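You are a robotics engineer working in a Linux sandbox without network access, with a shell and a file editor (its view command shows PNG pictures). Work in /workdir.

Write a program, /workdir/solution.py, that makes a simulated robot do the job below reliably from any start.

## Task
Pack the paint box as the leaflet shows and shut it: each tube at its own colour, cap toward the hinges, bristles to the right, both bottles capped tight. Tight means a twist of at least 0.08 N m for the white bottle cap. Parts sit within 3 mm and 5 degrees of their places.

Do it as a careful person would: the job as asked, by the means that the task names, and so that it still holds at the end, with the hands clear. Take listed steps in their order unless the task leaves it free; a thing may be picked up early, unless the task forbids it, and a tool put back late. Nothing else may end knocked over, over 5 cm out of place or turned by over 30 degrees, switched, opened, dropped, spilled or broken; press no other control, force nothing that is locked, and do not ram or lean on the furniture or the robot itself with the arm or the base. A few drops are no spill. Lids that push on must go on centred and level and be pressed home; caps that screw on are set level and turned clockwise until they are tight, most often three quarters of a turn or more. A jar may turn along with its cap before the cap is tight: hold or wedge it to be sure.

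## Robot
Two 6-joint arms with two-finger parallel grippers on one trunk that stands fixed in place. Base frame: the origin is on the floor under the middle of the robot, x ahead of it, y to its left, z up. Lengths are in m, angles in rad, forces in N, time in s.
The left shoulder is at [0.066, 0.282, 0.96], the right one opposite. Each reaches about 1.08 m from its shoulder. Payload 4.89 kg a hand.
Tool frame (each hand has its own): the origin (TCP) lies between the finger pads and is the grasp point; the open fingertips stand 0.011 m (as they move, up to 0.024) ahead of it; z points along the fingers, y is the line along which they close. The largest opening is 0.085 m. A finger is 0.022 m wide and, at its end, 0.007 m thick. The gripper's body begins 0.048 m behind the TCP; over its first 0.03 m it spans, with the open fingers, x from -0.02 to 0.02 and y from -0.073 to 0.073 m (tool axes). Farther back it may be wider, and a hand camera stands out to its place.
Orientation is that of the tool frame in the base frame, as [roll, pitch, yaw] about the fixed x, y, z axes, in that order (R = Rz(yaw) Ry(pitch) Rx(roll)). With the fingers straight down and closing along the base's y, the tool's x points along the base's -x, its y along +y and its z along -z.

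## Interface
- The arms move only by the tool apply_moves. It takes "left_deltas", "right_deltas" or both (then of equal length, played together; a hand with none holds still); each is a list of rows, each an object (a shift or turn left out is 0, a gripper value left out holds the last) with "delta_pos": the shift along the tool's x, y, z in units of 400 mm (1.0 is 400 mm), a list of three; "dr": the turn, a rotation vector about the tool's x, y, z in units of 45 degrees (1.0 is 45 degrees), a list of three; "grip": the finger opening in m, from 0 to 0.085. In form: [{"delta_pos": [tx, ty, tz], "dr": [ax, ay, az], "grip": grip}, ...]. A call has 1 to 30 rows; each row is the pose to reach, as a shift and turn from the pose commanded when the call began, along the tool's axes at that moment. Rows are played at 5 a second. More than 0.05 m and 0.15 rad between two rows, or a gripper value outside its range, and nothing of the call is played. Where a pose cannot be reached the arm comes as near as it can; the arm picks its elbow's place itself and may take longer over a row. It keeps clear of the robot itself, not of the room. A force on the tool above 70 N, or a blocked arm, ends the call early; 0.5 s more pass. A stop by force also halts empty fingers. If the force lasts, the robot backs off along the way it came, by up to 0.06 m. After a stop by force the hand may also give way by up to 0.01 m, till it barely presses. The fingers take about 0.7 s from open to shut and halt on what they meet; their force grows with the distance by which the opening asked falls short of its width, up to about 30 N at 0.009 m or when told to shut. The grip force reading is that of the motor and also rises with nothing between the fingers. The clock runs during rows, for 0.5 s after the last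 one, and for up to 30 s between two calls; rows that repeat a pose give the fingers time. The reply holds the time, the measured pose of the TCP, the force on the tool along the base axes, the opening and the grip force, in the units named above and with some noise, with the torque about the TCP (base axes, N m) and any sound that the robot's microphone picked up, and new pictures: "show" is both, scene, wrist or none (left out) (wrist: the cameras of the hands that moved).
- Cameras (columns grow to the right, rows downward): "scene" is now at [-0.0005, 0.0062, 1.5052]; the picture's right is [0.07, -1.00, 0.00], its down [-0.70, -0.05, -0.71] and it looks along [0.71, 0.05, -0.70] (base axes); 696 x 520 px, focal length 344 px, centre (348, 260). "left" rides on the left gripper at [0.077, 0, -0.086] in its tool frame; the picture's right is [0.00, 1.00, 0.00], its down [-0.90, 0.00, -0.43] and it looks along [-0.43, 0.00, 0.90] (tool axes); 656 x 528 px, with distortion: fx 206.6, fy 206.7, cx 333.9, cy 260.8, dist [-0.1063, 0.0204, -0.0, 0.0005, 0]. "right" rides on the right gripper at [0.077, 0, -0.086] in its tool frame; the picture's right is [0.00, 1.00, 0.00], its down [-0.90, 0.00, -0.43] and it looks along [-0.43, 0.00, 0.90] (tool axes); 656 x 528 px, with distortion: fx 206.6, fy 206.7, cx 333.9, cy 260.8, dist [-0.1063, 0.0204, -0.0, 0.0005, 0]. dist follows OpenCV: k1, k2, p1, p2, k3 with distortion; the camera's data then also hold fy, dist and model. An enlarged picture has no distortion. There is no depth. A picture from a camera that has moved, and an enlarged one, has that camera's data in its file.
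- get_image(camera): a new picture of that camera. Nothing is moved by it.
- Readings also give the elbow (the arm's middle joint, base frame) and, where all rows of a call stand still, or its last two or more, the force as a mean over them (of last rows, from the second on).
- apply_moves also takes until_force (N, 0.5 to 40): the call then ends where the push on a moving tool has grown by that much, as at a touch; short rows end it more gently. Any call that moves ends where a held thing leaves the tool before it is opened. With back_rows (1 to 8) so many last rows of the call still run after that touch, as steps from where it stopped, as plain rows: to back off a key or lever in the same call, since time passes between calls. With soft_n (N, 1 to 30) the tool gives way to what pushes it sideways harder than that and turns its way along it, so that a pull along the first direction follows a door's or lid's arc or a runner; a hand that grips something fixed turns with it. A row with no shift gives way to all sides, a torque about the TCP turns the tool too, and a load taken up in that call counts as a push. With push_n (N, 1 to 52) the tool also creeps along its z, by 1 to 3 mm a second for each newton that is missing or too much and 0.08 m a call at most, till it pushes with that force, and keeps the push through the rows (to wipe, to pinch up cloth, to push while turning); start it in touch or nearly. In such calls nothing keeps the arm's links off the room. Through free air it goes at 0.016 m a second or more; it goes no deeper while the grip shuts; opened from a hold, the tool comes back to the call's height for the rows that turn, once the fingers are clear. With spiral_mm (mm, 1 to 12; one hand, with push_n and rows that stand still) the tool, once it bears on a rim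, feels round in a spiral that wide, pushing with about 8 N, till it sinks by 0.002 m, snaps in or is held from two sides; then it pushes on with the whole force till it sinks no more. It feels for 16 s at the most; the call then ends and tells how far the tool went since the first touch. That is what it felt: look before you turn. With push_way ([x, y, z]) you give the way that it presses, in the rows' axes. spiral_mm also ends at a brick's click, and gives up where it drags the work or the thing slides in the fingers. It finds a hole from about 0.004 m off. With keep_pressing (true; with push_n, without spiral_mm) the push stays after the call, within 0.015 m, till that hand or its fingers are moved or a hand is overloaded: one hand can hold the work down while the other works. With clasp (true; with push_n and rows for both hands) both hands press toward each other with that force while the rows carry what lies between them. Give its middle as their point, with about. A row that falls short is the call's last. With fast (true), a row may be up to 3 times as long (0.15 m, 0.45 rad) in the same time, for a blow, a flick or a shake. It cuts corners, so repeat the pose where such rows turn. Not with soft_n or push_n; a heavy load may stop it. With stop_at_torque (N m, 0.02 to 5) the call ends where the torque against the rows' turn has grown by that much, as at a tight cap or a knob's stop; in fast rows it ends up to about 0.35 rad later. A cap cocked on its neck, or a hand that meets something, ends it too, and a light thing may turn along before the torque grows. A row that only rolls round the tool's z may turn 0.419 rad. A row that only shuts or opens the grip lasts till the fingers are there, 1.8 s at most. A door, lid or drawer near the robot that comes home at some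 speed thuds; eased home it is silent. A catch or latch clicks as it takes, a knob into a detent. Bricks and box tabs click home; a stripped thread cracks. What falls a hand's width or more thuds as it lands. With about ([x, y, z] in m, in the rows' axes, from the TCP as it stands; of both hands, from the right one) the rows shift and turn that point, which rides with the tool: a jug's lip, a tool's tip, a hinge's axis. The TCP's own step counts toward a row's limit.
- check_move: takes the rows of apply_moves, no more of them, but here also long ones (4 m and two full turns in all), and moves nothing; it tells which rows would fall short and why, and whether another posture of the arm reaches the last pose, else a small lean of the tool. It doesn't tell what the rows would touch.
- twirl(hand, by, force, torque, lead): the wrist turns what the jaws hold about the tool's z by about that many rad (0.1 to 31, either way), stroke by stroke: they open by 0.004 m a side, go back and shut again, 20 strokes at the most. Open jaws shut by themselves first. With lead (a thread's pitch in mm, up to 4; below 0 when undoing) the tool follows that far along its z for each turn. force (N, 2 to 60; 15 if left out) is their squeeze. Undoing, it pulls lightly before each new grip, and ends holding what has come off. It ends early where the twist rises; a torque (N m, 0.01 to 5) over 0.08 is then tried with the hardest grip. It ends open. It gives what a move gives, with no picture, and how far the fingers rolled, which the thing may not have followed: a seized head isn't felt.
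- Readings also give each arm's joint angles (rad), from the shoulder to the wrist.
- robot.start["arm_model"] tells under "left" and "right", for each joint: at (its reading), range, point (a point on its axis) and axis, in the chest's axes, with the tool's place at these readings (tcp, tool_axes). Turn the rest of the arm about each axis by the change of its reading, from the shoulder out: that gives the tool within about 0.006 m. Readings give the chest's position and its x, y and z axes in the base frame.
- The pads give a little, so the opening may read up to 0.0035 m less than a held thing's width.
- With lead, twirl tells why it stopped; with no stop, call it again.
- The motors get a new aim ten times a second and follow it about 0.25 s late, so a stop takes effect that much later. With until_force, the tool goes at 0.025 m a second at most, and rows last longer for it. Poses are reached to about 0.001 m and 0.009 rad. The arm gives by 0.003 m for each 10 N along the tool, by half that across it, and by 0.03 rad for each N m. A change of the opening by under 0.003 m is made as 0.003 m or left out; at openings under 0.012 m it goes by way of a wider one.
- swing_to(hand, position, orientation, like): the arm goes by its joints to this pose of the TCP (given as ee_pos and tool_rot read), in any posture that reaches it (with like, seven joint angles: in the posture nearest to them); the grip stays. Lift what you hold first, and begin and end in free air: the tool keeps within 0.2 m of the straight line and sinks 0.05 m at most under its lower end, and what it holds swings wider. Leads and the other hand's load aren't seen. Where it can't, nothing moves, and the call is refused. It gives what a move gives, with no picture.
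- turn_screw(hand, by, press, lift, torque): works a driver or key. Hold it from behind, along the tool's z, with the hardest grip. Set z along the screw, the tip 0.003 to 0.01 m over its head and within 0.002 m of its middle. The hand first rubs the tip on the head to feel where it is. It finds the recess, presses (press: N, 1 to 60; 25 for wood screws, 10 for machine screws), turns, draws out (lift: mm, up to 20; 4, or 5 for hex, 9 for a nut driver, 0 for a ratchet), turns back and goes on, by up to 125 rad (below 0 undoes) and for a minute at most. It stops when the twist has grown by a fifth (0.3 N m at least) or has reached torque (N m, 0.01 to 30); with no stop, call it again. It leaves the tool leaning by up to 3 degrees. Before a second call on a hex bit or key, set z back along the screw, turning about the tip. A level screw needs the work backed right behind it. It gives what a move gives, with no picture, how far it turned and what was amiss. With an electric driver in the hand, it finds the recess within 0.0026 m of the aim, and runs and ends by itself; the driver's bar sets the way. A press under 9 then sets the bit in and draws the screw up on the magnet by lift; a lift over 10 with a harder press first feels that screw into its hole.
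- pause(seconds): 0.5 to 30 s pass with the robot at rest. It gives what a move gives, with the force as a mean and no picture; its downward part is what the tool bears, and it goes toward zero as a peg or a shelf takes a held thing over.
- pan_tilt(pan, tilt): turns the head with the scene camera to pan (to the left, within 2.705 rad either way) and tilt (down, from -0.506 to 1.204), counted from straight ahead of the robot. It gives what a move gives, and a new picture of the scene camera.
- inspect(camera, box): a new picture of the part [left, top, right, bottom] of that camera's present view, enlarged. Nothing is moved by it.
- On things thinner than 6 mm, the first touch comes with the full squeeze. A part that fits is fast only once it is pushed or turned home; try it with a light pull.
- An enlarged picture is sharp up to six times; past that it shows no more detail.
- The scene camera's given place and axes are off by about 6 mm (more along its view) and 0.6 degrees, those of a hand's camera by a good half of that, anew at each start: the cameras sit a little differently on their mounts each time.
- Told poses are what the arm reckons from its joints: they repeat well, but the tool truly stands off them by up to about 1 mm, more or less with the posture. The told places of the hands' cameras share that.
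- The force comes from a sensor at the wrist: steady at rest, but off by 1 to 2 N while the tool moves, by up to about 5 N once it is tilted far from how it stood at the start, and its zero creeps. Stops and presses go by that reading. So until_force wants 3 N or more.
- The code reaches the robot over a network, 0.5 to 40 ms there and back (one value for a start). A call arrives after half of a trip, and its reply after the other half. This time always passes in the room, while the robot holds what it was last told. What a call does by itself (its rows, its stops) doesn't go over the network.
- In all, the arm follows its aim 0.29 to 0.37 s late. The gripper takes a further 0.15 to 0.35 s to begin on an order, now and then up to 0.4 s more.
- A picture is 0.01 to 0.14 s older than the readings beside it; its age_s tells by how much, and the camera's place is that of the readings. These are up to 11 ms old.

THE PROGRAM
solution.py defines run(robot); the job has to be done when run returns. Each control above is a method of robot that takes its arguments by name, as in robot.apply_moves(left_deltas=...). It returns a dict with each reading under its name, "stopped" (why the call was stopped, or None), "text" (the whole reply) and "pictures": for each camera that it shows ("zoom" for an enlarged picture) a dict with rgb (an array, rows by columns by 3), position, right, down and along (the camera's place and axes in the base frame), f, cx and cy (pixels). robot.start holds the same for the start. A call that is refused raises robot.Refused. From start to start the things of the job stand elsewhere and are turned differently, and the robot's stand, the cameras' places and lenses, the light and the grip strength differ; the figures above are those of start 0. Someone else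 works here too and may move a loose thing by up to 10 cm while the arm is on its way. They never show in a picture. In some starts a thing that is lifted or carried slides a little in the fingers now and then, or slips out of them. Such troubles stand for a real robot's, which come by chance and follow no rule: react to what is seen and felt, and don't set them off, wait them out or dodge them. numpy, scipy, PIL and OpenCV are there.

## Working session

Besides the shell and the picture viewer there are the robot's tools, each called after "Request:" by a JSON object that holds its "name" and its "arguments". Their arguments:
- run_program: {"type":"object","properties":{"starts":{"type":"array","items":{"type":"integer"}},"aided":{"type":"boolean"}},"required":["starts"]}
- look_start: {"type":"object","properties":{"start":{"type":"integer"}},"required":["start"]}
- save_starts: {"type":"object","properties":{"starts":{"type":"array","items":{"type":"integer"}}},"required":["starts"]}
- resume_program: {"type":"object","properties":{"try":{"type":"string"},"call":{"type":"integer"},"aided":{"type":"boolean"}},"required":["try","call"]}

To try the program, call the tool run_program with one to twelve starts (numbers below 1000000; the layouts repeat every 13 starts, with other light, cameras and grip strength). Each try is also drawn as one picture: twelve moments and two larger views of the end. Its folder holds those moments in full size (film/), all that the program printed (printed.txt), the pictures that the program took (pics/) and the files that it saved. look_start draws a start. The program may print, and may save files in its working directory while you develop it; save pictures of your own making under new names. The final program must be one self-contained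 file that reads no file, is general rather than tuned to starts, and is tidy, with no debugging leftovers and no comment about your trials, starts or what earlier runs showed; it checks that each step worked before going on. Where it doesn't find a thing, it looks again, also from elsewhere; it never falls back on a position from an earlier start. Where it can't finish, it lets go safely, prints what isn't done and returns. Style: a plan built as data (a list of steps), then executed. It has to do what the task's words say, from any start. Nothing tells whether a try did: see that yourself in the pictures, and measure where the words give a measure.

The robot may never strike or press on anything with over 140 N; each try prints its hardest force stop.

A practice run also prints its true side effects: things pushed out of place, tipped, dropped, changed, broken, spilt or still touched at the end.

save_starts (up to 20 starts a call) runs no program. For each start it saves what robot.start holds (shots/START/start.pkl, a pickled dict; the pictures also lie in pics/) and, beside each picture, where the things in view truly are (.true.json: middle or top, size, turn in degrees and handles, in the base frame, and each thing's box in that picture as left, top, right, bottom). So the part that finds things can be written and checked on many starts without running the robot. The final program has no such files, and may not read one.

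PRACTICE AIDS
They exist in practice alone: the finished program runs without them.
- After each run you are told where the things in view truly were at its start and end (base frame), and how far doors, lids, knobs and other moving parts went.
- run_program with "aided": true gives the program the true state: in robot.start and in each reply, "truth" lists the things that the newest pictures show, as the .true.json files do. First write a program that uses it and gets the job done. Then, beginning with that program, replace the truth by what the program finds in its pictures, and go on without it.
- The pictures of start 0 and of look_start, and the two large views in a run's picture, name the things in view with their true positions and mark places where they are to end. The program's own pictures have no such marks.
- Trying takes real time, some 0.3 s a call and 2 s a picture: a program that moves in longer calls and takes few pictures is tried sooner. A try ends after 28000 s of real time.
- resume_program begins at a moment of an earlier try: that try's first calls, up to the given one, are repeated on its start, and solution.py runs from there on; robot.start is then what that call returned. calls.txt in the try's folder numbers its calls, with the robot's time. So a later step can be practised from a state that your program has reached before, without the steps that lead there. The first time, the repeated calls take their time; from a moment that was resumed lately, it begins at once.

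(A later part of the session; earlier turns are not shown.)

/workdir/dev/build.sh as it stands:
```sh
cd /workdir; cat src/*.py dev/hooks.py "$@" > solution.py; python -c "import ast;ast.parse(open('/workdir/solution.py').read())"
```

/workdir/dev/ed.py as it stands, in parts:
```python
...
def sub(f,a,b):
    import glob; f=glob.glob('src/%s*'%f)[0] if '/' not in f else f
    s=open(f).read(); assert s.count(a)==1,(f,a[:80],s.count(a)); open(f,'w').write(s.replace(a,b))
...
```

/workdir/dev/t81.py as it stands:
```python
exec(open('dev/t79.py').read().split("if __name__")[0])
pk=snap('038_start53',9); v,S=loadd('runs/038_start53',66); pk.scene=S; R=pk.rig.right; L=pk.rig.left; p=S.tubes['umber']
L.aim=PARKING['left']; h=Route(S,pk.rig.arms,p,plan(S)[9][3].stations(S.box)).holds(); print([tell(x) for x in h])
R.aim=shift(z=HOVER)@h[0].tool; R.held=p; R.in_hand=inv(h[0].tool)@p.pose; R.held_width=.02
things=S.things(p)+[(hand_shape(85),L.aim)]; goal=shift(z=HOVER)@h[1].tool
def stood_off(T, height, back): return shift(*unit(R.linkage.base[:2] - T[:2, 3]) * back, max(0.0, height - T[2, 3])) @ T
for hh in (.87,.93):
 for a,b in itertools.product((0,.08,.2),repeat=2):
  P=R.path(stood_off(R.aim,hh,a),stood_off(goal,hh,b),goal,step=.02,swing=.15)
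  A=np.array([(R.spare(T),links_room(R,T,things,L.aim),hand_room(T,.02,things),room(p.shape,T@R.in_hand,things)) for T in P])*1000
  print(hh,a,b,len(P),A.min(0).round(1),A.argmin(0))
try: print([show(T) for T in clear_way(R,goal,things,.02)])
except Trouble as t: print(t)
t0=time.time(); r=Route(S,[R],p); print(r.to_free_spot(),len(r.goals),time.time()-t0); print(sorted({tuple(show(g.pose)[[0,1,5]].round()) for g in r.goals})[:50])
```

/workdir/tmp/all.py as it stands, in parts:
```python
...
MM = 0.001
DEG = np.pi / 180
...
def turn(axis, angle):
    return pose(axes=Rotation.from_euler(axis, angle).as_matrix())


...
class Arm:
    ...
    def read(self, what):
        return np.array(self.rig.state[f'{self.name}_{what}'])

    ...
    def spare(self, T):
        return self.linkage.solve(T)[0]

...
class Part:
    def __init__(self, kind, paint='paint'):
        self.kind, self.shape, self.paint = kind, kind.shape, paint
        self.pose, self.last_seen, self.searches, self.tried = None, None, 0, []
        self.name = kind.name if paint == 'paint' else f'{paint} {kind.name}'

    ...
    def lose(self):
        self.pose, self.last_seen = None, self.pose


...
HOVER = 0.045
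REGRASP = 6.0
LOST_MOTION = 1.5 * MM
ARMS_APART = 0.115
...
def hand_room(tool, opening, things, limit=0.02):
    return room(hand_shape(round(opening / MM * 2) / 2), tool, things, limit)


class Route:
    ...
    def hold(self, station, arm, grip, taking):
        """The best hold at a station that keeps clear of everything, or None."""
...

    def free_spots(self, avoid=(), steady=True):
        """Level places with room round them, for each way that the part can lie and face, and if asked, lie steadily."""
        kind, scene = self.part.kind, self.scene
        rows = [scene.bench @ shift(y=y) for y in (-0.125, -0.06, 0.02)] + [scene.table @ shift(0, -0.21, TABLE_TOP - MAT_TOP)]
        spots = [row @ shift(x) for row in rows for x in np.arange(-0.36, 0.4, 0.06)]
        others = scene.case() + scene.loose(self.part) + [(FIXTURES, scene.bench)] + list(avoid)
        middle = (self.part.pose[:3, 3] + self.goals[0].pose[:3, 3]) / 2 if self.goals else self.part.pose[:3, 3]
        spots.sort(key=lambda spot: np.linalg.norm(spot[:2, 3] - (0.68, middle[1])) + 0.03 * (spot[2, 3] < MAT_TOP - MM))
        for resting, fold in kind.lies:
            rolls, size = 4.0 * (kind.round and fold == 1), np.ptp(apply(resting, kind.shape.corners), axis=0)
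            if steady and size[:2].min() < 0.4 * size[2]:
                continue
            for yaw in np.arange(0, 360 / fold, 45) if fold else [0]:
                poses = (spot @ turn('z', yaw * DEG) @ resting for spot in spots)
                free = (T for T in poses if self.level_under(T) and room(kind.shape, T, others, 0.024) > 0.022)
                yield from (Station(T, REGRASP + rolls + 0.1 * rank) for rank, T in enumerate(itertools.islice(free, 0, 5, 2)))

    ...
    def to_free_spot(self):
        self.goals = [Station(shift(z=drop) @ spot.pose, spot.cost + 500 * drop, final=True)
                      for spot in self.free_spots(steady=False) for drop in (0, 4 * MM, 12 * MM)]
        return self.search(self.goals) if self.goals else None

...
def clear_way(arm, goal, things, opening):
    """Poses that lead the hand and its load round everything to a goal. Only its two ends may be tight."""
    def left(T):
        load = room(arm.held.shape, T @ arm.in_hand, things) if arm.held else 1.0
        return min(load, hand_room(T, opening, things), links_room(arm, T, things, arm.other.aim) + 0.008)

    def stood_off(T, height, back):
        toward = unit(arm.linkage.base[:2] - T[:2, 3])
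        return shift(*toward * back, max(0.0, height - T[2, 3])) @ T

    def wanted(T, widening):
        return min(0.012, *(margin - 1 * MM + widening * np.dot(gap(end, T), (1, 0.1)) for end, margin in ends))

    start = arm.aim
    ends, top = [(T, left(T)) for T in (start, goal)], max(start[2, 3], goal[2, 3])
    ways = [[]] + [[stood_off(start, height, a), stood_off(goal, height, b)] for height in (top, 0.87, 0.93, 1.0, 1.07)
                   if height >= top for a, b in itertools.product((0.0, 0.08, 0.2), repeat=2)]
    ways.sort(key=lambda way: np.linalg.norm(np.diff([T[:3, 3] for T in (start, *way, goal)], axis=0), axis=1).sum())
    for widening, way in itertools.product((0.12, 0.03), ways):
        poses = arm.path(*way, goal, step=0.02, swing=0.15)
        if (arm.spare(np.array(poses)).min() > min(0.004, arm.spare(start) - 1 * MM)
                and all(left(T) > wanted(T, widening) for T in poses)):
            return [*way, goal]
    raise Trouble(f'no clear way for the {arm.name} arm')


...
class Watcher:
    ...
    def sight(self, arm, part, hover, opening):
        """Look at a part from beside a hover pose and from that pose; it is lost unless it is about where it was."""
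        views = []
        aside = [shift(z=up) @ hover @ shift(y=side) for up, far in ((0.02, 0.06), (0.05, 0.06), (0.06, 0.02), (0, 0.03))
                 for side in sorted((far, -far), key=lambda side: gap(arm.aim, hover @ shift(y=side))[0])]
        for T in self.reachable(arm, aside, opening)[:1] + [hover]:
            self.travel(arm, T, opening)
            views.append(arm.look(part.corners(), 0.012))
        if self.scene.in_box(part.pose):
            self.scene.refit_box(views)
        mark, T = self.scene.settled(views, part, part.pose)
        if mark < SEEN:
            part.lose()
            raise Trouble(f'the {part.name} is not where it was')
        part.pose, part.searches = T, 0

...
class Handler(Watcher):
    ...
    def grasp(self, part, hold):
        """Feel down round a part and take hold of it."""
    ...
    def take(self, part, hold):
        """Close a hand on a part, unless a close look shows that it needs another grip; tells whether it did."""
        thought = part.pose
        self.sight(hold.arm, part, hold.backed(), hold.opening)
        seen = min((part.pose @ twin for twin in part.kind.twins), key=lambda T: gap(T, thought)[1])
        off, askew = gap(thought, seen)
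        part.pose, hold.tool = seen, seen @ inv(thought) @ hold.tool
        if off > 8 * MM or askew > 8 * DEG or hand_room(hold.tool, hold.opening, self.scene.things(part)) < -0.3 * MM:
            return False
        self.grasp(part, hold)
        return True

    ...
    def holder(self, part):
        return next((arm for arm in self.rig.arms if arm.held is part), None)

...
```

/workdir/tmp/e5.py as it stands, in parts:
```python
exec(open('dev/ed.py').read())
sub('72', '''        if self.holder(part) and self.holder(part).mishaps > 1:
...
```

```bash
cd /workdir && cat dev/ed.py && cat > tmp/e.py <<'EOF'
exec(open('dev/ed.py').read())
sub('60', '''    def wanted(T, widening):
        return min(0.012, *(margin''', '''    def wanted(T, most, widening):
        return min(most, *(margin''')
sub('60', '''    for widening, way in itertools.product((0.12, 0.03), ways):''', '''    for berth, way in itertools.product(((0.012, 0.12), (0.012, 0.03), (0.005, 0.03), (0.003, 0.03)), ways):''')
sub('60', '''wanted(T, widening) for T in poses''', '''wanted(T, *berth) for T in poses''')
sub('60', '''    def free_spots(self, avoid=(), steady=True):
        """Level places with room round them, for each way that the part can lie and face, and if asked, lie steadily."""''',
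'''    def free_spots(self, avoid=(), at_once=False):
        """Level places with room round them, for each way that the part can lie and face.

        They are those where it lies steadily, or if it is to be put down at once, those that the hand reaches with it.
        """''')
sub('60', '''            if steady and size[:2].min()''', '''            if not at_once and size[:2].min()''')
sub('60', '''                poses = (spot @ turn('z', yaw * DEG) @ resting for spot in spots)
''', '''                poses = [spot @ turn('z', yaw * DEG) @ resting for spot in spots]
                poses = [T for T in poses if not at_once or self.holder.spare(T @ np.array(kind.twins) @ self.grips[-1].pose).max() > 0.03]
''')
sub('60', '''self.free_spots(steady=False)''', '''self.free_spots(at_once=True)''')
sub('55', '''        self.pose, self.last_seen, self.searches, self.tried = None, None, 0, []''', '''        self.pose, self.last_seen, self.sighted, self.searches, self.tried = None, None, False, 0, []''')
sub('55', '''        self.pose, self.last_seen = None, self.pose''', '''        self.pose, self.last_seen, self.sighted = None, self.pose, False''')
sub('70', '''        part.pose, part.searches = T, 0''', '''        part.pose, part.sighted, part.searches = T, True, 0''')
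sub('72', '''        """Close a hand on a part, unless a close look shows that it needs another grip; tells whether it did."""
        thought = part.pose
''', '''        """Close a hand on a part, unless a close look shows that it may need another grip; tells whether it did."""
        thought, doubtful = part.pose, hold.cost > POOR_HOLD and not part.sighted
''')
sub('72', '''        if off > 8 * MM or askew > 8 * DEG or hand_room(hold.tool, hold.opening, self.scene.things(part)) < -0.3 * MM:
            return False
        self.grasp(part, hold)
''', '''        changed = off > 8 * MM or askew > 8 * DEG or doubtful and (off > 2 * MM or askew > 3 * DEG)
        if changed or hand_room(hold.tool, hold.opening, self.scene.things(part)) < -0.3 * MM:
            return False
        self.grasp(part, hold)
        part.sighted = False
''')
sub('60', '''REGRASP = 6.0
''', '''POOR_HOLD, REGRASP = 3.0, 6.0
''')
EOF
python3 tmp/e.py && sh dev/build.sh && sed -n 1,200p dev/lib.py | head -80 && python3 dev/t81.py | tail -4
```

```text
import os; os.chdir('/workdir')
def sub(f,a,b):
    import glob; f=glob.glob('src/%s*'%f)[0] if '/' not in f else f
    s=open(f).read(); assert s.count(a)==1,(f,a[:80],s.count(a)); open(f,'w').write(s.replace(a,b))
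def between(f,a,z,b):
    "replace from the start of a up to (not including) z"
    import glob; f=glob.glob('src/%s*'%f)[0] if '/' not in f else f
    s=open(f).read(); assert s.count(a)==1,(f,a[:80],s.count(a)); i=s.index(a); j=s.index(z,i+1) if z else len(s); open(f,'w').write(s[:i]+b+s[j:])
import pickle,glob,sys,time,os,json
open('/workdir/tmp/all%d.py'%os.getpid(),'w').write(''.join(open(_f).read() for _f in sorted(glob.glob('/workdir/src/*.py')))); os.replace('/workdir/tmp/all%d.py'%os.getpid(),'/workdir/tmp/all.py'); exec(compile(open('/workdir/tmp/all.py').read(),'/workdir/tmp/all.py','exec'))
np.set_printoptions(precision=2,suppress=True,linewidth=200)
def loadv(f,mount=MOUNT):
    d=pickle.load(open(f,'rb')); tool=camera_pose(d)@inv(MOUNT)
    v=View(d,tool@mount,[(finger_screen(round(d.get('width',.085)/MM)),tool)]); v.tool=tool; v.truth=d.get('truth'); v.name=f; v.width=d.get('width',.085); return v
def draw(v,items,sc=1,col=(0,255,0)):
    im=cv2.resize(v.rgb[...,::-1],None,fx=sc,fy=sc,interpolation=cv2.INTER_CUBIC).copy()
    for shape,T in items:
        for p in outline(v,shape,T)[1]: cv2.circle(im,tuple(np.round((p+0.5)*sc-0.5).astype(int)),0 if sc<2 else 1,col,-1)
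    return im[::-1,::-1]
def mont(ims,cols,sc,out='tmp/a.png'):
    ims=[cv2.resize(i,(int(656*sc),int(528*sc)),interpolation=cv2.INTER_AREA) for i in ims]
    while len(ims)%cols: ims.append(ims[0]*0)
    cv2.imwrite(out,np.vstack([np.hstack(ims[i:i+cols]) for i in range(0,len(ims),cols)]))
def truth(s):
    t=[]
    for f in ('scene','left','right'):
        for a in json.load(open(f'/workdir/shots/{s%13}/pics/000_{f}.true.json'))['things']:
            if not any(a['centre']==b['centre'] for b in t): t.append(a)
    return t
def bench_of(t):
    d={a['name'].split()[1]:a for a in t}
    p,q=np.array(d['violet']['centre'][:2]),np.array(d['divider']['centre'][:2])
    R=turn('z',np.arctan2(*(q-p)[::-1])-np.arctan2(159,610)); return pose([*p,0.752])@R@shift(.215,.079)
def show(T): return np.r_[T[:3,3]*1000,Rotation.from_matrix(T[:3,:3]).as_euler('xyz',degrees=True)].round(2)
def last_run(s=None):
    return sorted(glob.glob('/workdir/runs/*_start%s'%('*' if s is None else s)))[-1]
@functools.lru_cache(None)
def greys(run):
    run=[r for r in sorted(glob.glob('/workdir/runs/*_start'+run.split('start')[1])) if os.path.exists(r+'/s00.pkl') and os.path.exists(r+'/v005.pkl')][-1]
    def one(n):
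        d=pickle.load(open(f'{run}/v{n:03d}.pkl','rb')); d['rgb']=cv2.imdecode(d['jpg'],1); return View(d,np.eye(4))
    return dict(left=grey_of([one(1),one(2)]),right=grey_of([one(4),one(5)]))
def loadd(run,n):
    d=pickle.load(open(f'{run}/v{n:03d}.pkl','rb')); d['rgb']=cv2.imdecode(d['jpg'],1)
    v=View(d,d['tool']@d['mount'],[(finger_screen(round(d['width']/MM)),d['tool'])]); v.tool=d['tool']; v.opening=round(d['width']/MM,1); v.d=d
    S=Scene(); q=d['scene']; S.bench,S.box,S.lid=q['bench'],q['box'],q['lid']; S.table=q.get('table',S.bench); S.table_seen=True; v.grey=d.get('grey'); v.grey=greys(run)[d['arm']] if v.grey is None else v.grey
    for p,T in zip(S.parts,q['poses']): p.pose=T
    if d['held'] is not None: S.parts[d['held']].pose=d['tool']@d['in_hand']
    return v,S
def dots(v,shape,T,sc=2,pad=25,gain=1.0):
    i,w=support(v,shape,T); im=cv2.resize(np.uint8(255*(v.rgb[...,::-1]/255)**gain),None,fx=sc,fy=sc,interpolation=cv2.INTER_CUBIC); P=(v.project(apply(T,shape.points[i]))+.5)*sc-.5
    for q,k in zip(P,w): cv2.circle(im,tuple(np.round(q).astype(int)),1,(0,255*k,255*(1-k)),-1)
    a=np.maximum(P.min(0)-pad,0).astype(int); b=(P.max(0)+pad).astype(int); return im[a[1]:b[1],a[0]:b[0]][::-1,::-1]
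def row(ims,out='tmp/a.png'):
    H=max(i.shape[0] for i in ims); cv2.imwrite(out,np.hstack([cv2.copyMakeBorder(i,0,H-i.shape[0],0,4,0) for i in ims]))
def dv(T): s=six_of(T); return np.r_[s[:3]*1000,s[3:]/DEG].round(1)
def camera_pose(picture):
    return pose(picture['position'], Rotation.from_matrix(np.stack([picture['right'], picture['down'], picture['along']], axis=1)).as_matrix())
def dots(v,shape,T,sc=2,pad=25,gain=1.0):
    i,px,_,_,w=match(v,shape,T,.6*MM); P=v.project(apply(T,shape.points[i])); w=w/(1+(np.linalg.norm(P-px,axis=1)/max(.9,.45*MM*v.f/gap(v.camera,T)[0]))**4)
    im=cv2.resize(np.uint8(255*(v.rgb[...,::-1]/255)**gain),None,fx=sc,fy=sc,interpolation=cv2.INTER_CUBIC); P=(P+.5)*sc-.5
    for q,k in zip(P,w): cv2.circle(im,tuple(np.round(q).astype(int)),1,(0,255*k,255*(1-k)),-1)
    a=np.maximum(P.min(0)-pad,0).astype(int); b=(P.max(0)+pad).astype(int); return im[a[1]:b[1],a[0]:b[0]][::-1,::-1]
class Dummy:
    def __init__(s,start): s.start=start
def snap(run,n):
    "an offline Packer from a snapshot"
    R=pickle.load(open(sorted(glob.glob('/workdir/runs/*'+run))[-1]+'/s%02d.pkl'%n,'rb'))
    pk=Packer(Dummy({**R['state'],'pictures':R['lenses']})); S=pk.scene
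    S.bench,S.box,S.lid=(R[k] for k in ('bench','box','lid')); S.table=R.get('table',S.bench); S.table_seen=True
    for p,T in zip(S.parts,R['poses']): p.pose=T
    for a,(aim,mount,held,in_hand,w) in zip(pk.rig.arms,R['arms']): a.aim,a.mount,a.held,a.in_hand,a.held_width=aim,mount,None if held is None else S.parts[held],in_hand,w
    return pk
0.93 0.2 0.2 46 [32.6  8.9  5.   9.8] [44 44 43 44]
[array([630.25, 275.94, 835.62, 180.  ,   0.  ,  89.97]), array([ 891.3 , -113.94,  835.62,  180.  ,    0.  ,  178.63]), array([ 891.3 , -113.94,  835.62,  180.  ,    0.  ,  178.63])]
[<__main__.Hold object at 0x7fb01bb215d0>] 15 0.4874379634857178
[(np.float64(630.0), np.float64(-359.0), np.float64(180.0)), (np.float64(630.0), np.float64(-239.0), np.float64(-0.0)), (np.float64(630.0), np.float64(-239.0), np.float64(180.0)), (np.float64(630.0), np.float64(-119.0), np.float64(-0.0)), (np.float64(630.0), np.float64(-119.0), np.float64(180.0))]
```

```bash
cd /workdir && cat > tmp/e.py <<'EOF'
exec(open('dev/ed.py').read())
sub('60', '''    def wanted(T, most, widening):
        return min(most, *(margin - 1 * MM + widening''', '''    def wanted(T, at_ends, widening):
        return min(0.012, *(min(at_ends, margin - 1 * MM) + widening''')
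sub('60', '''((0.012, 0.12), (0.012, 0.03), (0.005, 0.03), (0.003, 0.03))''', '''((0.012, 0.12), (0.012, 0.03), (0.003, 0.06), (0.003, 0.015))''')
EOF
python3 tmp/e.py && sh dev/build.sh && python3 dev/t81.py | tail -3 | cut -c1-300
```

```text
[array([630.25, 275.94, 870.  , 180.  ,   0.  ,  89.97]), array([ 816.23, -141.6 ,  870.  ,  180.  ,    0.  ,  178.63]), array([ 891.3 , -113.94,  835.62,  180.  ,    0.  ,  178.63])]
[<__main__.Hold object at 0x7ff63cf215d0>] 15 0.4837074279785156
[(np.float64(630.0), np.float64(-359.0), np.float64(180.0)), (np.float64(630.0), np.float64(-239.0), np.float64(-0.0)), (np.float64(630.0), np.float64(-239.0), np.float64(180.0)), (np.float64(630.0), np.float64(-119.0), np.float64(-0.0)), (np.float64(630.0), np.float64(-119.0), np.float64(180.0))]
```

Request:
{"name": "run_program", "arguments": {"starts": [53,65,69,70,71,75,66,79], "aided": true}}

```text
start 53: the program ran to its end; ended at 922 s after 582 calls; force stops 0; side effects: none; picture: runs/039_start53/film.png
truly, at the start (base frame, m): walnut paint box middle [0.822, 0.012, 0.771], turned -91.0 degrees; small white paint tube middle [0.891, 0.347, 0.758], turned -86.0 degrees; small yellow paint tube middle [0.75, 0.29, 0.758], turned -86.0 degrees; small ochre paint tube middle [0.888, 0.225, 0.758], turned -91.0 degrees; small orange paint tube middle [0.753, 0.412, 0.758], turned -96.0 degrees; small crimson paint tube middle [0.89, 0.286, 0.758], turned -96.0 degrees; small violet paint tube middle [0.748, 0.229, 0.758], turned -96.0 degrees; small blue paint tube middle [0.751, 0.351, 0.758], turned -91.0 degrees; small umber paint tube middle [0.909, 0.46, 0.746], turned 105.0 degrees; tube keeper bar middle [0.663, 0.101, 0.759], turned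 -93.0 degrees; box divider middle [0.893, -0.385, 0.767], turned -91.0 degrees; box dipper middle [0.936, -0.472, 0.755], turned 53.0 degrees; square medium bottle middle [0.902, -0.219, 0.777], turned -121.0 degrees; square medium bottle middle [0.91, -0.324, 0.777], turned -166.0 degrees; short black brush middle [0.685, -0.29, 0.768], turned -91.0 degrees; short black brush middle [0.725, -0.291, 0.768], turned -91.0 degrees
truly, at the end (base frame, m): walnut paint box middle [0.823, 0.011, 0.771], turned -92.0 degrees; small white paint tube middle [0.872, 0.136, 0.764], turned -92.0 degrees; small yellow paint tube middle [0.871, 0.1, 0.764], turned -92.0 degrees; small ochre paint tube middle [0.871, 0.063, 0.764], turned -92.0 degrees; small orange paint tube middle [0.869, 0.029, 0.764], turned -91.0 degrees; small crimson paint tube middle [0.868, -0.008, 0.764], turned -91.0 degrees; small violet paint tube middle [0.867, -0.044, 0.764], turned -92.0 degrees; small blue paint tube middle [0.866, -0.08, 0.764], turned -92.0 degrees; small umber paint tube middle [0.865, -0.116, 0.764], turned -93.0 degrees; tube keeper bar middle [0.836, 0.011, 0.781], turned -92.0 degrees; box divider middle [0.769, 0.003, 0.773], turned -91.0 degrees; box dipper middle [0.768, -0.027, 0.773], turned 112.0 degrees; square medium bottle middle [0.765, -0.116, 0.783], turned -1.0 degrees; square medium bottle middle [0.766, -0.07, 0.783], turned -91.0 degrees; short black brush middle [0.771, 0.086, 0.782], turned -92.0 degrees; short black brush middle [0.796, 0.086, 0.782], turned -92.0 degrees
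there is no way to move the umber tube
the keeper bar is not where it was

start 65: the program ran to its end; ended at 855 s after 537 calls; force stops 0; side effects: none; picture: runs/039_start65/film.png
truly, at the start (base frame, m): walnut paint box middle [0.829, 0.086, 0.771], turned -93.0 degrees; small white paint tube middle [0.909, 0.419, 0.758], turned -88.0 degrees; small yellow paint tube middle [0.766, 0.366, 0.758], turned -88.0 degrees; small ochre paint tube middle [0.902, 0.297, 0.758], turned -93.0 degrees; small orange paint tube middle [0.773, 0.488, 0.758], turned -98.0 degrees; small crimson paint tube middle [0.905, 0.358, 0.758], turned -98.0 degrees; small violet paint tube middle [0.762, 0.305, 0.758], turned -98.0 degrees; small blue paint tube middle [0.769, 0.427, 0.758], turned -93.0 degrees; small umber paint tube middle [0.913, 0.48, 0.758], turned -93.0 degrees; tube keeper bar middle [0.654, 0.077, 0.757], turned -82.0 degrees; box divider middle [0.886, -0.313, 0.767], turned -93.0 degrees; box dipper middle [0.815, -0.402, 0.755], turned 122.0 degrees; square medium bottle middle [0.921, -0.135, 0.777], turned -93.0 degrees; square medium bottle middle [0.958, -0.206, 0.777], turned -133.0 degrees; short black brush middle [0.681, -0.211, 0.768], turned -93.0 degrees; short black brush middle [0.721, -0.213, 0.768], turned -93.0 degrees
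truly, at the end (base frame, m): walnut paint box middle [0.829, 0.086, 0.771], turned -93.0 degrees; small white paint tube middle [0.882, 0.209, 0.764], turned -93.0 degrees; small yellow paint tube middle [0.879, 0.173, 0.764], turned -92.0 degrees; small ochre paint tube middle [0.878, 0.137, 0.764], turned -93.0 degrees; small crimson paint tube middle [0.873, 0.065, 0.764], turned -93.0 degrees; small violet paint tube middle [0.872, 0.029, 0.764], turned -93.0 degrees; small blue paint tube middle [0.869, -0.007, 0.764], turned -93.0 degrees; small umber paint tube middle [0.867, -0.042, 0.764], turned -93.0 degrees; tube keeper bar middle [0.841, 0.085, 0.781], turned 87.0 degrees; box divider middle [0.775, 0.079, 0.773], turned -93.0 degrees; box dipper middle [0.773, 0.049, 0.773], turned -177.0 degrees; short black brush middle [0.779, 0.162, 0.782], turned -94.0 degrees; short black brush middle [0.753, 0.164, 0.782], turned -92.0 degrees; short black brush middle [0.805, 0.16, 0.782], turned -93.0 degrees; white bottle cap middle [0.77, 0.006, 0.804], turned 4.0 degrees; white bottle cap middle [0.767, -0.04, 0.804], turned 86.0 degrees

start 69: the program ran to its end; ended at 875 s after 561 calls; force stops 0; side effects: none; picture: runs/039_start69/film.png
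truly, at the start (base frame, m): walnut paint box middle [0.829, 0.116, 0.771], turned -92.0 degrees; small white paint tube middle [0.9, 0.451, 0.758], turned -87.0 degrees; small yellow paint tube middle [0.758, 0.395, 0.758], turned -87.0 degrees; small ochre paint tube middle [0.896, 0.329, 0.758], turned -92.0 degrees; small orange paint tube middle [0.762, 0.517, 0.758], turned -97.0 degrees; small crimson paint tube middle [0.898, 0.39, 0.758], turned -97.0 degrees; small violet paint tube middle [0.756, 0.334, 0.758], turned -97.0 degrees; small blue paint tube middle [0.76, 0.456, 0.758], turned -92.0 degrees; small umber paint tube middle [0.902, 0.512, 0.758], turned -92.0 degrees; tube keeper bar middle [0.67, 0.103, 0.759], turned 81.0 degrees; box divider middle [0.896, -0.281, 0.767], turned -92.0 degrees; box dipper middle [0.61, -0.232, 0.755], turned 35.0 degrees; square medium bottle middle [0.927, -0.102, 0.777], turned -92.0 degrees; square medium bottle middle [0.924, -0.18, 0.777], turned 17.0 degrees; short black brush middle [0.689, -0.184, 0.768], turned -92.0 degrees; short black brush middle [0.729, -0.186, 0.768], turned -92.0 degrees
truly, at the end (base frame, m): walnut paint box middle [0.828, 0.116, 0.771], turned -92.0 degrees; small white paint tube middle [0.878, 0.24, 0.764], turned -91.0 degrees; small yellow paint tube middle [0.877, 0.204, 0.764], turned -93.0 degrees; small ochre paint tube middle [0.876, 0.169, 0.764], turned -92.0 degrees; small orange paint tube middle [0.875, 0.133, 0.764], turned -92.0 degrees; small crimson paint tube middle [0.874, 0.097, 0.764], turned -92.0 degrees; small violet paint tube middle [0.873, 0.061, 0.764], turned -92.0 degrees; small blue paint tube middle [0.871, 0.025, 0.764], turned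 -91.0 degrees; small umber paint tube middle [0.871, -0.01, 0.764], turned -91.0 degrees; tube keeper bar middle [0.841, 0.117, 0.781], turned 88.0 degrees; box divider middle [0.774, 0.108, 0.773], turned -92.0 degrees; box dipper middle [0.773, 0.078, 0.773], turned 95.0 degrees; square medium bottle middle [0.77, -0.011, 0.783], turned 0.0 degrees; square medium bottle middle [0.771, 0.035, 0.783], turned 89.0 degrees; short black brush middle [0.776, 0.191, 0.782], turned -92.0 degrees; short black brush middle [0.75, 0.192, 0.782], turned -91.0 degrees
there is no way to move the violet tube

start 70: the program ran to its end; ended at 959 s after 595 calls; force stops 0; side effects: none; picture: runs/039_start70/film.png
truly, at the start (base frame, m): walnut paint box middle [0.825, 0.01, 0.771], turned -90.0 degrees; small white paint tube middle [0.886, 0.347, 0.758], turned -85.0 degrees; small yellow paint tube middle [0.746, 0.286, 0.758], turned -85.0 degrees; small ochre paint tube middle [0.886, 0.225, 0.758], turned -90.0 degrees; small orange paint tube middle [0.746, 0.408, 0.758], turned -95.0 degrees; small crimson paint tube middle [0.886, 0.286, 0.758], turned -95.0 degrees; small violet paint tube middle [0.746, 0.225, 0.758], turned -95.0 degrees; small blue paint tube middle [0.746, 0.347, 0.758], turned -90.0 degrees; small umber paint tube middle [0.886, 0.408, 0.758], turned -90.0 degrees; tube keeper bar middle [0.677, 0.01, 0.759], turned -90.0 degrees; box divider middle [0.905, -0.385, 0.767], turned -90.0 degrees; box dipper middle [0.894, -0.315, 0.767], turned -178.0 degrees; square medium bottle middle [0.93, -0.205, 0.777], turned -90.0 degrees; square medium bottle middle [1.012, -0.347, 0.765], turned -135.0 degrees; short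 black brush middle [0.695, -0.295, 0.768], turned -90.0 degrees; short black brush middle [0.735, -0.295, 0.768], turned -90.0 degrees
truly, at the end (base frame, m): walnut paint box middle [0.825, 0.01, 0.771], turned -90.0 degrees; small white paint tube middle [0.871, 0.135, 0.764], turned -90.0 degrees; small yellow paint tube middle [0.871, 0.1, 0.764], turned -90.0 degrees; small ochre paint tube middle [0.87, 0.064, 0.764], turned -90.0 degrees; small orange paint tube middle [0.871, 0.029, 0.764], turned -89.0 degrees; small crimson paint tube middle [0.872, -0.008, 0.764], turned -90.0 degrees; small violet paint tube middle [0.872, -0.044, 0.764], turned -90.0 degrees; small blue paint tube middle [0.871, -0.081, 0.764], turned -89.0 degrees; small umber paint tube middle [0.871, -0.116, 0.764], turned -90.0 degrees; tube keeper bar middle [0.838, 0.009, 0.781], turned 90.0 degrees; box divider middle [0.771, 0.0, 0.773], turned 90.0 degrees; box dipper middle [0.772, -0.03, 0.773], turned -118.0 degrees; square medium bottle middle [0.771, -0.073, 0.783], turned 92.0 degrees; short black brush middle [0.797, 0.083, 0.783], turned -90.0 degrees; short black brush middle [0.744, 0.083, 0.783], turned -90.0 degrees; short black brush middle [0.772, 0.083, 0.782], turned -90.0 degrees
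the fingers did not close on the cap
the cap is not where it was

start 71: the program ran to its end; ended at 758 s after 439 calls; force stops 0; side effects: none; picture: runs/039_start71/film.png
truly, at the start (base frame, m): walnut paint box middle [0.825, -0.04, 0.771], turned -90.0 degrees; small white paint tube middle [0.886, 0.297, 0.758], turned -85.0 degrees; small yellow paint tube middle [0.746, 0.236, 0.758], turned -85.0 degrees; small ochre paint tube middle [0.886, 0.175, 0.758], turned -90.0 degrees; small orange paint tube middle [0.746, 0.358, 0.758], turned -95.0 degrees; small crimson paint tube middle [0.886, 0.236, 0.758], turned -95.0 degrees; small violet paint tube middle [0.746, 0.175, 0.758], turned -95.0 degrees; small blue paint tube middle [0.746, 0.297, 0.758], turned -90.0 degrees; small umber paint tube middle [0.886, 0.358, 0.758], turned -90.0 degrees; tube keeper bar middle [0.677, -0.04, 0.759], turned -90.0 degrees; box divider middle [0.905, -0.435, 0.767], turned -90.0 degrees; box dipper middle [0.639, -0.342, 0.755], turned 178.0 degrees; square medium bottle middle [0.945, -0.246, 0.777], turned -38.0 degrees; square medium bottle middle [0.957, -0.394, 0.777], turned 46.0 degrees; short black brush middle [0.695, -0.345, 0.768], turned -90.0 degrees; short black brush middle [0.735, -0.345, 0.768], turned -90.0 degrees
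truly, at the end (base frame, m): walnut paint box middle [0.825, -0.04, 0.771], turned -90.0 degrees; small white paint tube middle [0.872, 0.084, 0.764], turned -90.0 degrees; small yellow paint tube middle [0.871, 0.048, 0.764], turned -91.0 degrees; small ochre paint tube middle [0.872, 0.013, 0.764], turned -90.0 degrees; small orange paint tube middle [0.871, -0.022, 0.764], turned -90.0 degrees; small crimson paint tube middle [0.871, -0.059, 0.764], turned -90.0 degrees; small violet paint tube middle [0.87, -0.094, 0.764], turned -89.0 degrees; small blue paint tube middle [0.871, -0.13, 0.764], turned -91.0 degrees; small umber paint tube middle [0.85, 0.066, 0.78], turned 88.0 degrees; tube keeper bar middle [0.677, -0.04, 0.759], turned -90.0 degrees; box divider middle [0.905, -0.435, 0.767], turned -90.0 degrees; box dipper middle [0.639, -0.342, 0.755], turned 178.0 degrees; square medium bottle middle [0.945, -0.246, 0.777], turned -38.0 degrees; square medium bottle middle [0.957, -0.394, 0.777], turned 46.0 degrees; short black brush middle [0.695, -0.345, 0.768], turned -90.0 degrees; short black brush middle [0.735, -0.345, 0.768], turned -90.0 degrees
there is no way to move the umber tube
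the umber tube is not where it was
there is no way to move the umber tube
the umber tube is not where it was
there is no way to move the umber tube
the umber tube is not where it was
Stopped, as the umber tube is not in its place. Not done: lay the umber tube in its slot; lay the keeper bar over the tubes; slide the divider in; stand the dipper in its socket; stand a bottle in its socket; stand a bottle in its socket; screw a cap on tight; screw a cap on tight; lay a brush in the racks; lay a brush in the racks; lay a brush in the racks; shut the lid

start 75: the program ran to its end; ended at 887 s after 610 calls; force stops 0; side effects: none; picture: runs/039_start75/film.png
truly, at the start (base frame, m): walnut paint box middle [0.795, -0.066, 0.771], turned -95.0 degrees; small white paint tube middle [0.883, 0.265, 0.758], turned -90.0 degrees; small yellow paint tube middle [0.738, 0.216, 0.758], turned -90.0 degrees; small ochre paint tube middle [0.873, 0.144, 0.758], turned -95.0 degrees; small orange paint tube middle [0.748, 0.337, 0.758], turned -100.0 degrees; small crimson paint tube middle [0.878, 0.204, 0.758], turned -100.0 degrees; small violet paint tube middle [0.733, 0.155, 0.758], turned -100.0 degrees; small blue paint tube middle [0.743, 0.277, 0.758], turned -95.0 degrees; small umber paint tube middle [0.888, 0.326, 0.758], turned -95.0 degrees; tube keeper bar middle [0.648, -0.054, 0.759], turned -95.0 degrees; box divider middle [0.843, -0.466, 0.767], turned -95.0 degrees; box dipper middle [0.844, -0.391, 0.767], turned -93.0 degrees; square medium bottle middle [0.925, -0.273, 0.777], turned -130.0 degrees; square medium bottle middle [0.972, -0.35, 0.756], turned -68.0 degrees; short black brush middle [0.641, -0.359, 0.768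], turned -95.0 degrees; short black brush middle [0.681, -0.362, 0.768], turned -95.0 degrees
truly, at the end (base frame, m): walnut paint box middle [0.795, -0.066, 0.771], turned -95.0 degrees; small white paint tube middle [0.851, 0.055, 0.764], turned -96.0 degrees; small yellow paint tube middle [0.848, 0.02, 0.764], turned -95.0 degrees; small ochre paint tube middle [0.844, -0.016, 0.764], turned -96.0 degrees; small orange paint tube middle [0.843, -0.052, 0.764], turned -94.0 degrees; small crimson paint tube middle [0.84, -0.088, 0.764], turned -95.0 degrees; small violet paint tube middle [0.836, -0.124, 0.764], turned -95.0 degrees; small blue paint tube middle [0.834, -0.16, 0.764], turned -94.0 degrees; small umber paint tube middle [0.83, -0.195, 0.764], turned -94.0 degrees; tube keeper bar middle [0.808, -0.068, 0.781], turned -95.0 degrees; box divider middle [0.74, -0.072, 0.773], turned -95.0 degrees; box dipper middle [0.737, -0.102, 0.773], turned -33.0 degrees; square medium bottle middle [0.73, -0.191, 0.783], turned -93.0 degrees; square medium bottle middle [0.734, -0.145, 0.783], turned -4.0 degrees; short black brush middle [0.721, 0.013, 0.782], turned -95.0 degrees; short black brush middle [0.772, 0.008, 0.782], turned -95.0 degrees

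start 66: the program ran to its end; ended at 1186 s after 693 calls; force stops 0; side effects: none; picture: runs/039_start66/film.png
truly, at the start (base frame, m): walnut paint box middle [0.822, 0.012, 0.771], turned -91.0 degrees; small white paint tube middle [0.891, 0.347, 0.758], turned -86.0 degrees; small yellow paint tube middle [0.75, 0.29, 0.758], turned -86.0 degrees; small ochre paint tube middle [0.888, 0.225, 0.758], turned -91.0 degrees; small orange paint tube middle [0.753, 0.412, 0.758], turned -96.0 degrees; small crimson paint tube middle [0.89, 0.286, 0.758], turned -96.0 degrees; small violet paint tube middle [0.748, 0.229, 0.758], turned -96.0 degrees; small blue paint tube middle [0.751, 0.351, 0.758], turned -91.0 degrees; small umber paint tube middle [0.909, 0.46, 0.746], turned 105.0 degrees; tube keeper bar middle [0.663, 0.101, 0.759], turned -93.0 degrees; box divider middle [0.893, -0.385, 0.767], turned -91.0 degrees; box dipper middle [0.936, -0.472, 0.755], turned 53.0 degrees; square medium bottle middle [0.902, -0.219, 0.777], turned -121.0 degrees; square medium bottle middle [0.91, -0.324, 0.777], turned -166.0 degrees; short black brush middle [0.685, -0.29, 0.768], turned -91.0 degrees; short black brush middle [0.725, -0.291, 0.768], turned -91.0 degrees
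truly, at the end (base frame, m): walnut paint box middle [0.821, 0.012, 0.771], turned -91.0 degrees; small white paint tube middle [0.871, 0.137, 0.764], turned -93.0 degrees; small yellow paint tube middle [0.87, 0.101, 0.764], turned -92.0 degrees; small ochre paint tube middle [0.869, 0.065, 0.764], turned -91.0 degrees; small orange paint tube middle [0.868, 0.029, 0.764], turned -91.0 degrees; small crimson paint tube middle [0.867, -0.007, 0.764], turned -92.0 degrees; small violet paint tube middle [0.866, -0.043, 0.764], turned -91.0 degrees; small blue paint tube middle [0.865, -0.079, 0.764], turned -92.0 degrees; tube keeper bar middle [0.835, 0.012, 0.781], turned -91.0 degrees; box divider middle [0.768, 0.003, 0.773], turned -92.0 degrees; box dipper middle [0.767, -0.026, 0.773], turned 79.0 degrees; square medium bottle middle [0.764, -0.115, 0.783], turned 0.0 degrees; square medium bottle middle [0.765, -0.07, 0.783], turned -90.0 degrees; short black brush middle [0.794, 0.086, 0.782], turned -92.0 degrees; short black brush middle [0.743, 0.088, 0.783], turned -91.0 degrees; short black brush middle [0.769, 0.086, 0.782], turned -92.0 degrees
there is no way to move the umber tube
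there is no way to move the umber tube
the right arm was stopped: stopped in row 7 (right hand): the held thing left the tool; the commanded pose is now the measured one

start 79: the program ran to its end; ended at 662 s after 382 calls; force stops 0; side effects: paints umber broken; picture: runs/039_start79/film.png
truly, at the start (base frame, m): walnut paint box middle [0.822, 0.012, 0.771], turned -91.0 degrees; small white paint tube middle [0.891, 0.348, 0.758], turned -86.0 degrees; small yellow paint tube middle [0.75, 0.29, 0.758], turned -86.0 degrees; small ochre paint tube middle [0.888, 0.226, 0.758], turned -91.0 degrees; small orange paint tube middle [0.753, 0.412, 0.758], turned -96.0 degrees; small crimson paint tube middle [0.89, 0.287, 0.758], turned -96.0 degrees; small violet paint tube middle [0.748, 0.229, 0.758], turned -96.0 degrees; small blue paint tube middle [0.751, 0.351, 0.758], turned -91.0 degrees; small umber paint tube middle [0.909, 0.461, 0.746], turned 105.0 degrees; tube keeper bar middle [0.663, 0.101, 0.759], turned -93.0 degrees; box divider middle [0.893, -0.385, 0.767], turned -91.0 degrees; box dipper middle [0.936, -0.472, 0.755], turned 53.0 degrees; square medium bottle middle [0.902, -0.219, 0.777], turned -121.0 degrees; square medium bottle middle [0.91, -0.324, 0.777], turned -166.0 degrees; short black brush middle [0.685, -0.29, 0.768], turned -91.0 degrees; short black brush middle [0.725, -0.291, 0.768], turned -91.0 degrees
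truly, at the end (base frame, m): walnut paint box middle [0.822, 0.012, 0.771], turned -91.0 degrees; small white paint tube middle [0.87, 0.136, 0.764], turned -91.0 degrees; small yellow paint tube middle [0.871, 0.101, 0.764], turned -91.0 degrees; small ochre paint tube middle [0.869, 0.066, 0.764], turned -92.0 degrees; small orange paint tube middle [0.869, 0.029, 0.764], turned -92.0 degrees; small crimson paint tube middle [0.868, -0.007, 0.764], turned -92.0 degrees; small violet paint tube middle [0.867, -0.043, 0.764], turned -91.0 degrees; small blue paint tube middle [0.866, -0.079, 0.764], turned -91.0 degrees; small umber paint tube middle [0.889, 0.447, 0.757], turned 143.0 degrees; tube keeper bar middle [0.663, 0.101, 0.759], turned -93.0 degrees; box divider middle [0.893, -0.385, 0.767], turned -91.0 degrees; box dipper middle [0.936, -0.472, 0.755], turned 53.0 degrees; square medium bottle middle [0.902, -0.219, 0.777], turned -121.0 degrees; square medium bottle middle [0.91, -0.324, 0.777], turned -166.0 degrees; short black brush middle [0.685, -0.29, 0.768], turned -91.0 degrees; short black brush middle [0.725, -0.291, 0.768], turned -91.0 degrees
there is no way to move the umber tube
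the umber tube is not where it was
the umber tube is not where it was
no clear way for the left arm
no clear way for the left arm
no clear way for the left arm
no clear way for the left arm
no clear way for the left arm
no clear way for the left arm
the umber tube is not where it was
Stopped, as the umber tube is not in its place. Not done: lay the umber tube in its slot; lay the keeper bar over the tubes; slide the divider in; stand the dipper in its socket; stand a bottle in its socket; stand a bottle in its socket; screw a cap on tight; screw a cap on tight; lay a brush in the racks; lay a brush in the racks; lay a brush in the racks; shut the lid
```

```bash
cd /workdir && ls runs/039_start71 | head -30 | tr '\n' ' '; echo; cat dev/hooks.py | head -120
```

```text
calls.txt film film.png log.txt pics printed.txt s00.pkl s01.pkl s02.pkl s03.pkl s04.pkl s05.pkl s06.pkl s07.pkl s08.pkl s09.pkl solution.py v001.pkl v002.pkl v003.pkl v004.pkl v005.pkl v006.pkl v007.pkl v008.pkl v009.pkl v010.pkl v011.pkl v012.pkl v013.pkl 


# ================= dev hooks
import pickle, time, sys, traceback
np.set_printoptions(precision=1, suppress=True, linewidth=200)
LOG = open('log.txt', 'w'); COUNT = [0, 0]; RIG = []
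def log(*a):
    print('%5.0f/%d' % (RIG[0].state['time'] if RIG else 0, COUNT[1]), *a, file=LOG, flush=True)
def show(T): return np.r_[T[:3, 3] * 1000, Rotation.from_matrix(T[:3, :3]).as_euler('xyz', degrees=True)].round(1)
def dev(T): s = six_of(T); return np.r_[s[:3] * 1000, s[3:] / DEG].round(1)
def tell(h):
    y, l = yaw_and_lean(h.tool); return '%s%s(%.2f,%.2f) y%.0f l%.0f/%.0f o%.0f c%.1f' % (h.arm.name[0], '^' * h.station.airborne, *h.tool[:2, 3], y / DEG, *(l / DEG), (h.opening - h.grip.width) / MM, h.cost)
def wrap(cls, name, after=None, before=None):
    old = getattr(cls, name, None)
    if old is None: return
    def new(self, *a, **k):
        memo = before(self, *a, **k) if before else None
        r = old(self, *a, **k)
        if after: after(self, r, memo, *a, **k)
        return r
    setattr(cls, name, new)
def _call(self, r, m, control, **k):
    COUNT[1] += 1
    if not RIG: RIG.append(self)
    extra = [l for l in r['text'].split('\n') if l and not l.startswith(('left', 'right', 'time', 'chest', 'head', 'hardest press', 'stops so far'))]
    if extra and control != 'inspect': log('   >', control, ' | '.join(extra).replace('; the commanded pose now lies on the row\'s line, as far along as the tool got', '').replace('the force on the tool changed by as much as was asked', 'touch')[:200])
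wrap(Rig, 'call', _call)
TRUTH = []
def vs_truth(part):
    c = [np.array(a['centre']) for a in TRUTH if a['name'].split()[-1] == part.name.split()[-1]]
    if not c or part.pose is None: return ''
    return 'err %s' % min(((part.pose[:3, 3] - p) * 1000 for p in c), key=np.linalg.norm).round(1)
def camera_pose(picture):
    return pose(picture['position'], Rotation.from_matrix(np.stack([picture['right'], picture['down'], picture['along']], axis=1)).as_matrix())
def _look(self, v, m, *a, **k):
    COUNT[0] += 1; v.n = COUNT[0]; TRUTH[:] = self.rig.state.get('truth') or []
    pickle.dump(dict(jpg=cv2.imencode('.jpg', v.rgb, [1, 97])[1], f=v.f, cx=v.centre[0] + .5, cy=v.centre[1] + .5, tool=v.tool, mount=self.mount, width=self.width, arm=self.name, other=(self.other.pose, self.other.width), truth=list(TRUTH), grey=self.grey, in_hand=self.in_hand, held=self.held and PK[0].scene.parts.index(self.held),
                     scene=dict(table=PK[0].scene.table, bench=PK[0].scene.bench, box=PK[0].scene.box, lid=PK[0].scene.lid, poses=[p.pose for p in PK[0].scene.parts])), open('v%03d.pkl' % v.n, 'wb'))
wrap(Arm, 'look', _look)
PK = []
wrap(Packer, '__init__', lambda self, *a: PK.append(self))
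wrap(Route, 'holds', lambda self, r, t0: log('route', self.part.name, '%.0fs' % (time.process_time() - t0), ' | '.join(tell(h) for h in r or [])), lambda self: time.process_time())
GR = []
wrap(Scene, 'grade', lambda self, r, m, *a: GR.append(round(r * 100)))
SU = []; _support = support
def support(*a): r = _support(*a); SU.append(round(r * 100)); return r
wrap(Scene, 'settled', lambda self, r, m, views, part, T: log('  settled v%d' % COUNT[0], part.name, GR[-3:], dev(inv(T) @ r[1])))
wrap(Watcher, 'sight', lambda self, r, m, arm, part, *a: TRUTH and log('   ', vs_truth(part)))
wrap(Arm, 'press', lambda self, r, m, T, f: log('  press', (self.pose - T)[:3, 3] * 1000, self.read('force'), self.read('wrist_torque')))
wrap(Scene, 'find_near', lambda self, r, m, views, part, *a: log('  find_near v%d' % COUNT[0], part.name, sorted(GR[-20:])[-4:], part.pose is not None and show(part.pose), vs_truth(part)))
wrap(Scene, 'find_parts', lambda self, r, old, *a: log('  found v%d' % COUNT[0], *[(p.name, p.pose is not None and show(p.pose)[:3].round().tolist()) for p in old] if len(old) < 6 else ['missing', [p.name for p in old if p.pose is None]]), lambda self, *a: [p for p in self.parts if p.pose is None])
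wrap(Scene, 'refit_box', lambda self, r, old, *a: log('  box v%d' % COUNT[0], r, dev(inv(old) @ self.box)), lambda self, *a: self.box)
wrap(Watcher, 'check_load', lambda self, r, old, arm, *a: log('  load v%d' % COUNT[0], SU[-2:], np.r_[(arm.in_hand - old)[:3, 3] * 1000, dev(arm.in_hand @ inv(old))[3:]], vs_truth(arm.held)), lambda self, arm, *a: arm.in_hand)
wrap(Arm, 'jaws', lambda self, r, m, o: log('  jaws %.1f -> %.1f' % (o / MM, self.width / MM), self.read('gripper_force'), self.read('force')))
wrap(Arm, 'feel', lambda self, r, m, T, *a, **k: log('  feel %.1f' % (r * 1000), (self.pose - T)[:3, 3] * 1000, self.read('force')))
wrap(Handler, 'is_seated', lambda self, r, m, part, seat: part.pose is not None and not any(a.held for a in self.rig.arms) and self.scene.in_box(part.pose) and log('seated', part.name, r, GR[-1:], show(inv(seat.pose) @ inv(self.scene.box) @ part.pose), vs_truth(part)))
wrap(Packer, 'slide_box', lambda self, r, m, boxes: log('  slid', show(inv(self.scene.bench) @ self.scene.box)))
wrap(Route, 'drag', lambda self, r, m: log('  drag', r and (r[0].name, show(r[1]), r[2] * 1000)))
wrap(Arm, 'play', lambda self, r, m, poses, *a, **k: not self.held and self.width > .055 and self.read('gripper_force') > 12 and log('  play', self.width, self.read('force'), self.read('wrist_torque'), show(inv(PK[0].scene.bench) @ PK[0].scene.box)[[0, 1, 5]]))
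_ti = Trouble.__init__
def _trouble(self, *a): _ti(self, *a); log('TROUBLE', *a, GR[-2:], SU[-2:])
Trouble.__init__ = _trouble
def snapshot(pk, i):
    S = pk.scene
    pickle.dump(dict(step=i, call=COUNT[1], table=S.table, bench=S.bench, box=S.box, lid=S.lid, greys=[a.grey for a in pk.rig.arms], poses=[p.pose for p in S.parts], arms=[(a.aim, a.mount, a.held and S.parts.index(a.held), a.in_hand, a.held_width) for a in pk.rig.arms],
                     state={k: v for k, v in pk.rig.state.items() if k != 'pictures'}, lenses={k: {**v, 'rgb': v['rgb'].shape} for k, v in pk.rig.lenses.items()}), open('s%02d.pkl' % i, 'wb'))
RESUME = None
_plan0 = plan
def plan(scene):
    def logged(i, words, action):
        def f(pk, *a):
            snapshot(pk, i); log('== step', i, words); return action(pk, *a)
        return f
    steps = [(w, logged(i, w, act), *a) for i, (w, act, *a) in enumerate(_plan0(scene))]
    return steps[RESUME['step']:] if RESUME else steps
_pinit = Packer.__init__
def _resumed(self, robot):
    if RESUME:
        class R:
            start = {**RESUME['state'], 'pictures': {k: {**v, 'rgb': np.zeros(v['rgb'], np.uint8)} for k, v in RESUME['lenses'].items()}}
            def __getattr__(s, n): return getattr(robot, n)
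        _pinit(self, R()); S = self.scene; COUNT[1] = RESUME['call']
        S.bench, S.box, S.lid = (RESUME[k] for k in ('bench', 'box', 'lid')); S.table = RESUME.get('table', S.bench); S.table_seen = True
        for a, g in zip(self.rig.arms, RESUME.get('greys') or [RESUME['grey']] * 2): a.grey = g
        for p, T in zip(S.parts, RESUME['poses']): p.pose = T
        for a, (aim, mount, held, in_hand, w) in zip(self.rig.arms, RESUME['arms']):
            a.aim, a.mount, a.held, a.in_hand, a.held_width = aim, mount, None if held is None else S.parts[held], in_hand, w
    else: _pinit(self, robot)
Packer.__init__ = _resumed
wrap(Scene,'refit_lid',lambda self,r,m,*a: log('  lid v%d'%COUNT[0], round(self.lid/DEG,2), SU[-3:]))
wrap(Scene,'find_table',lambda self,r,m,*a: log('  table', self.table_seen, SU[-4:], show(self.table)[[0,1,5]], show(self.bench)[[0,1,5]]))
```

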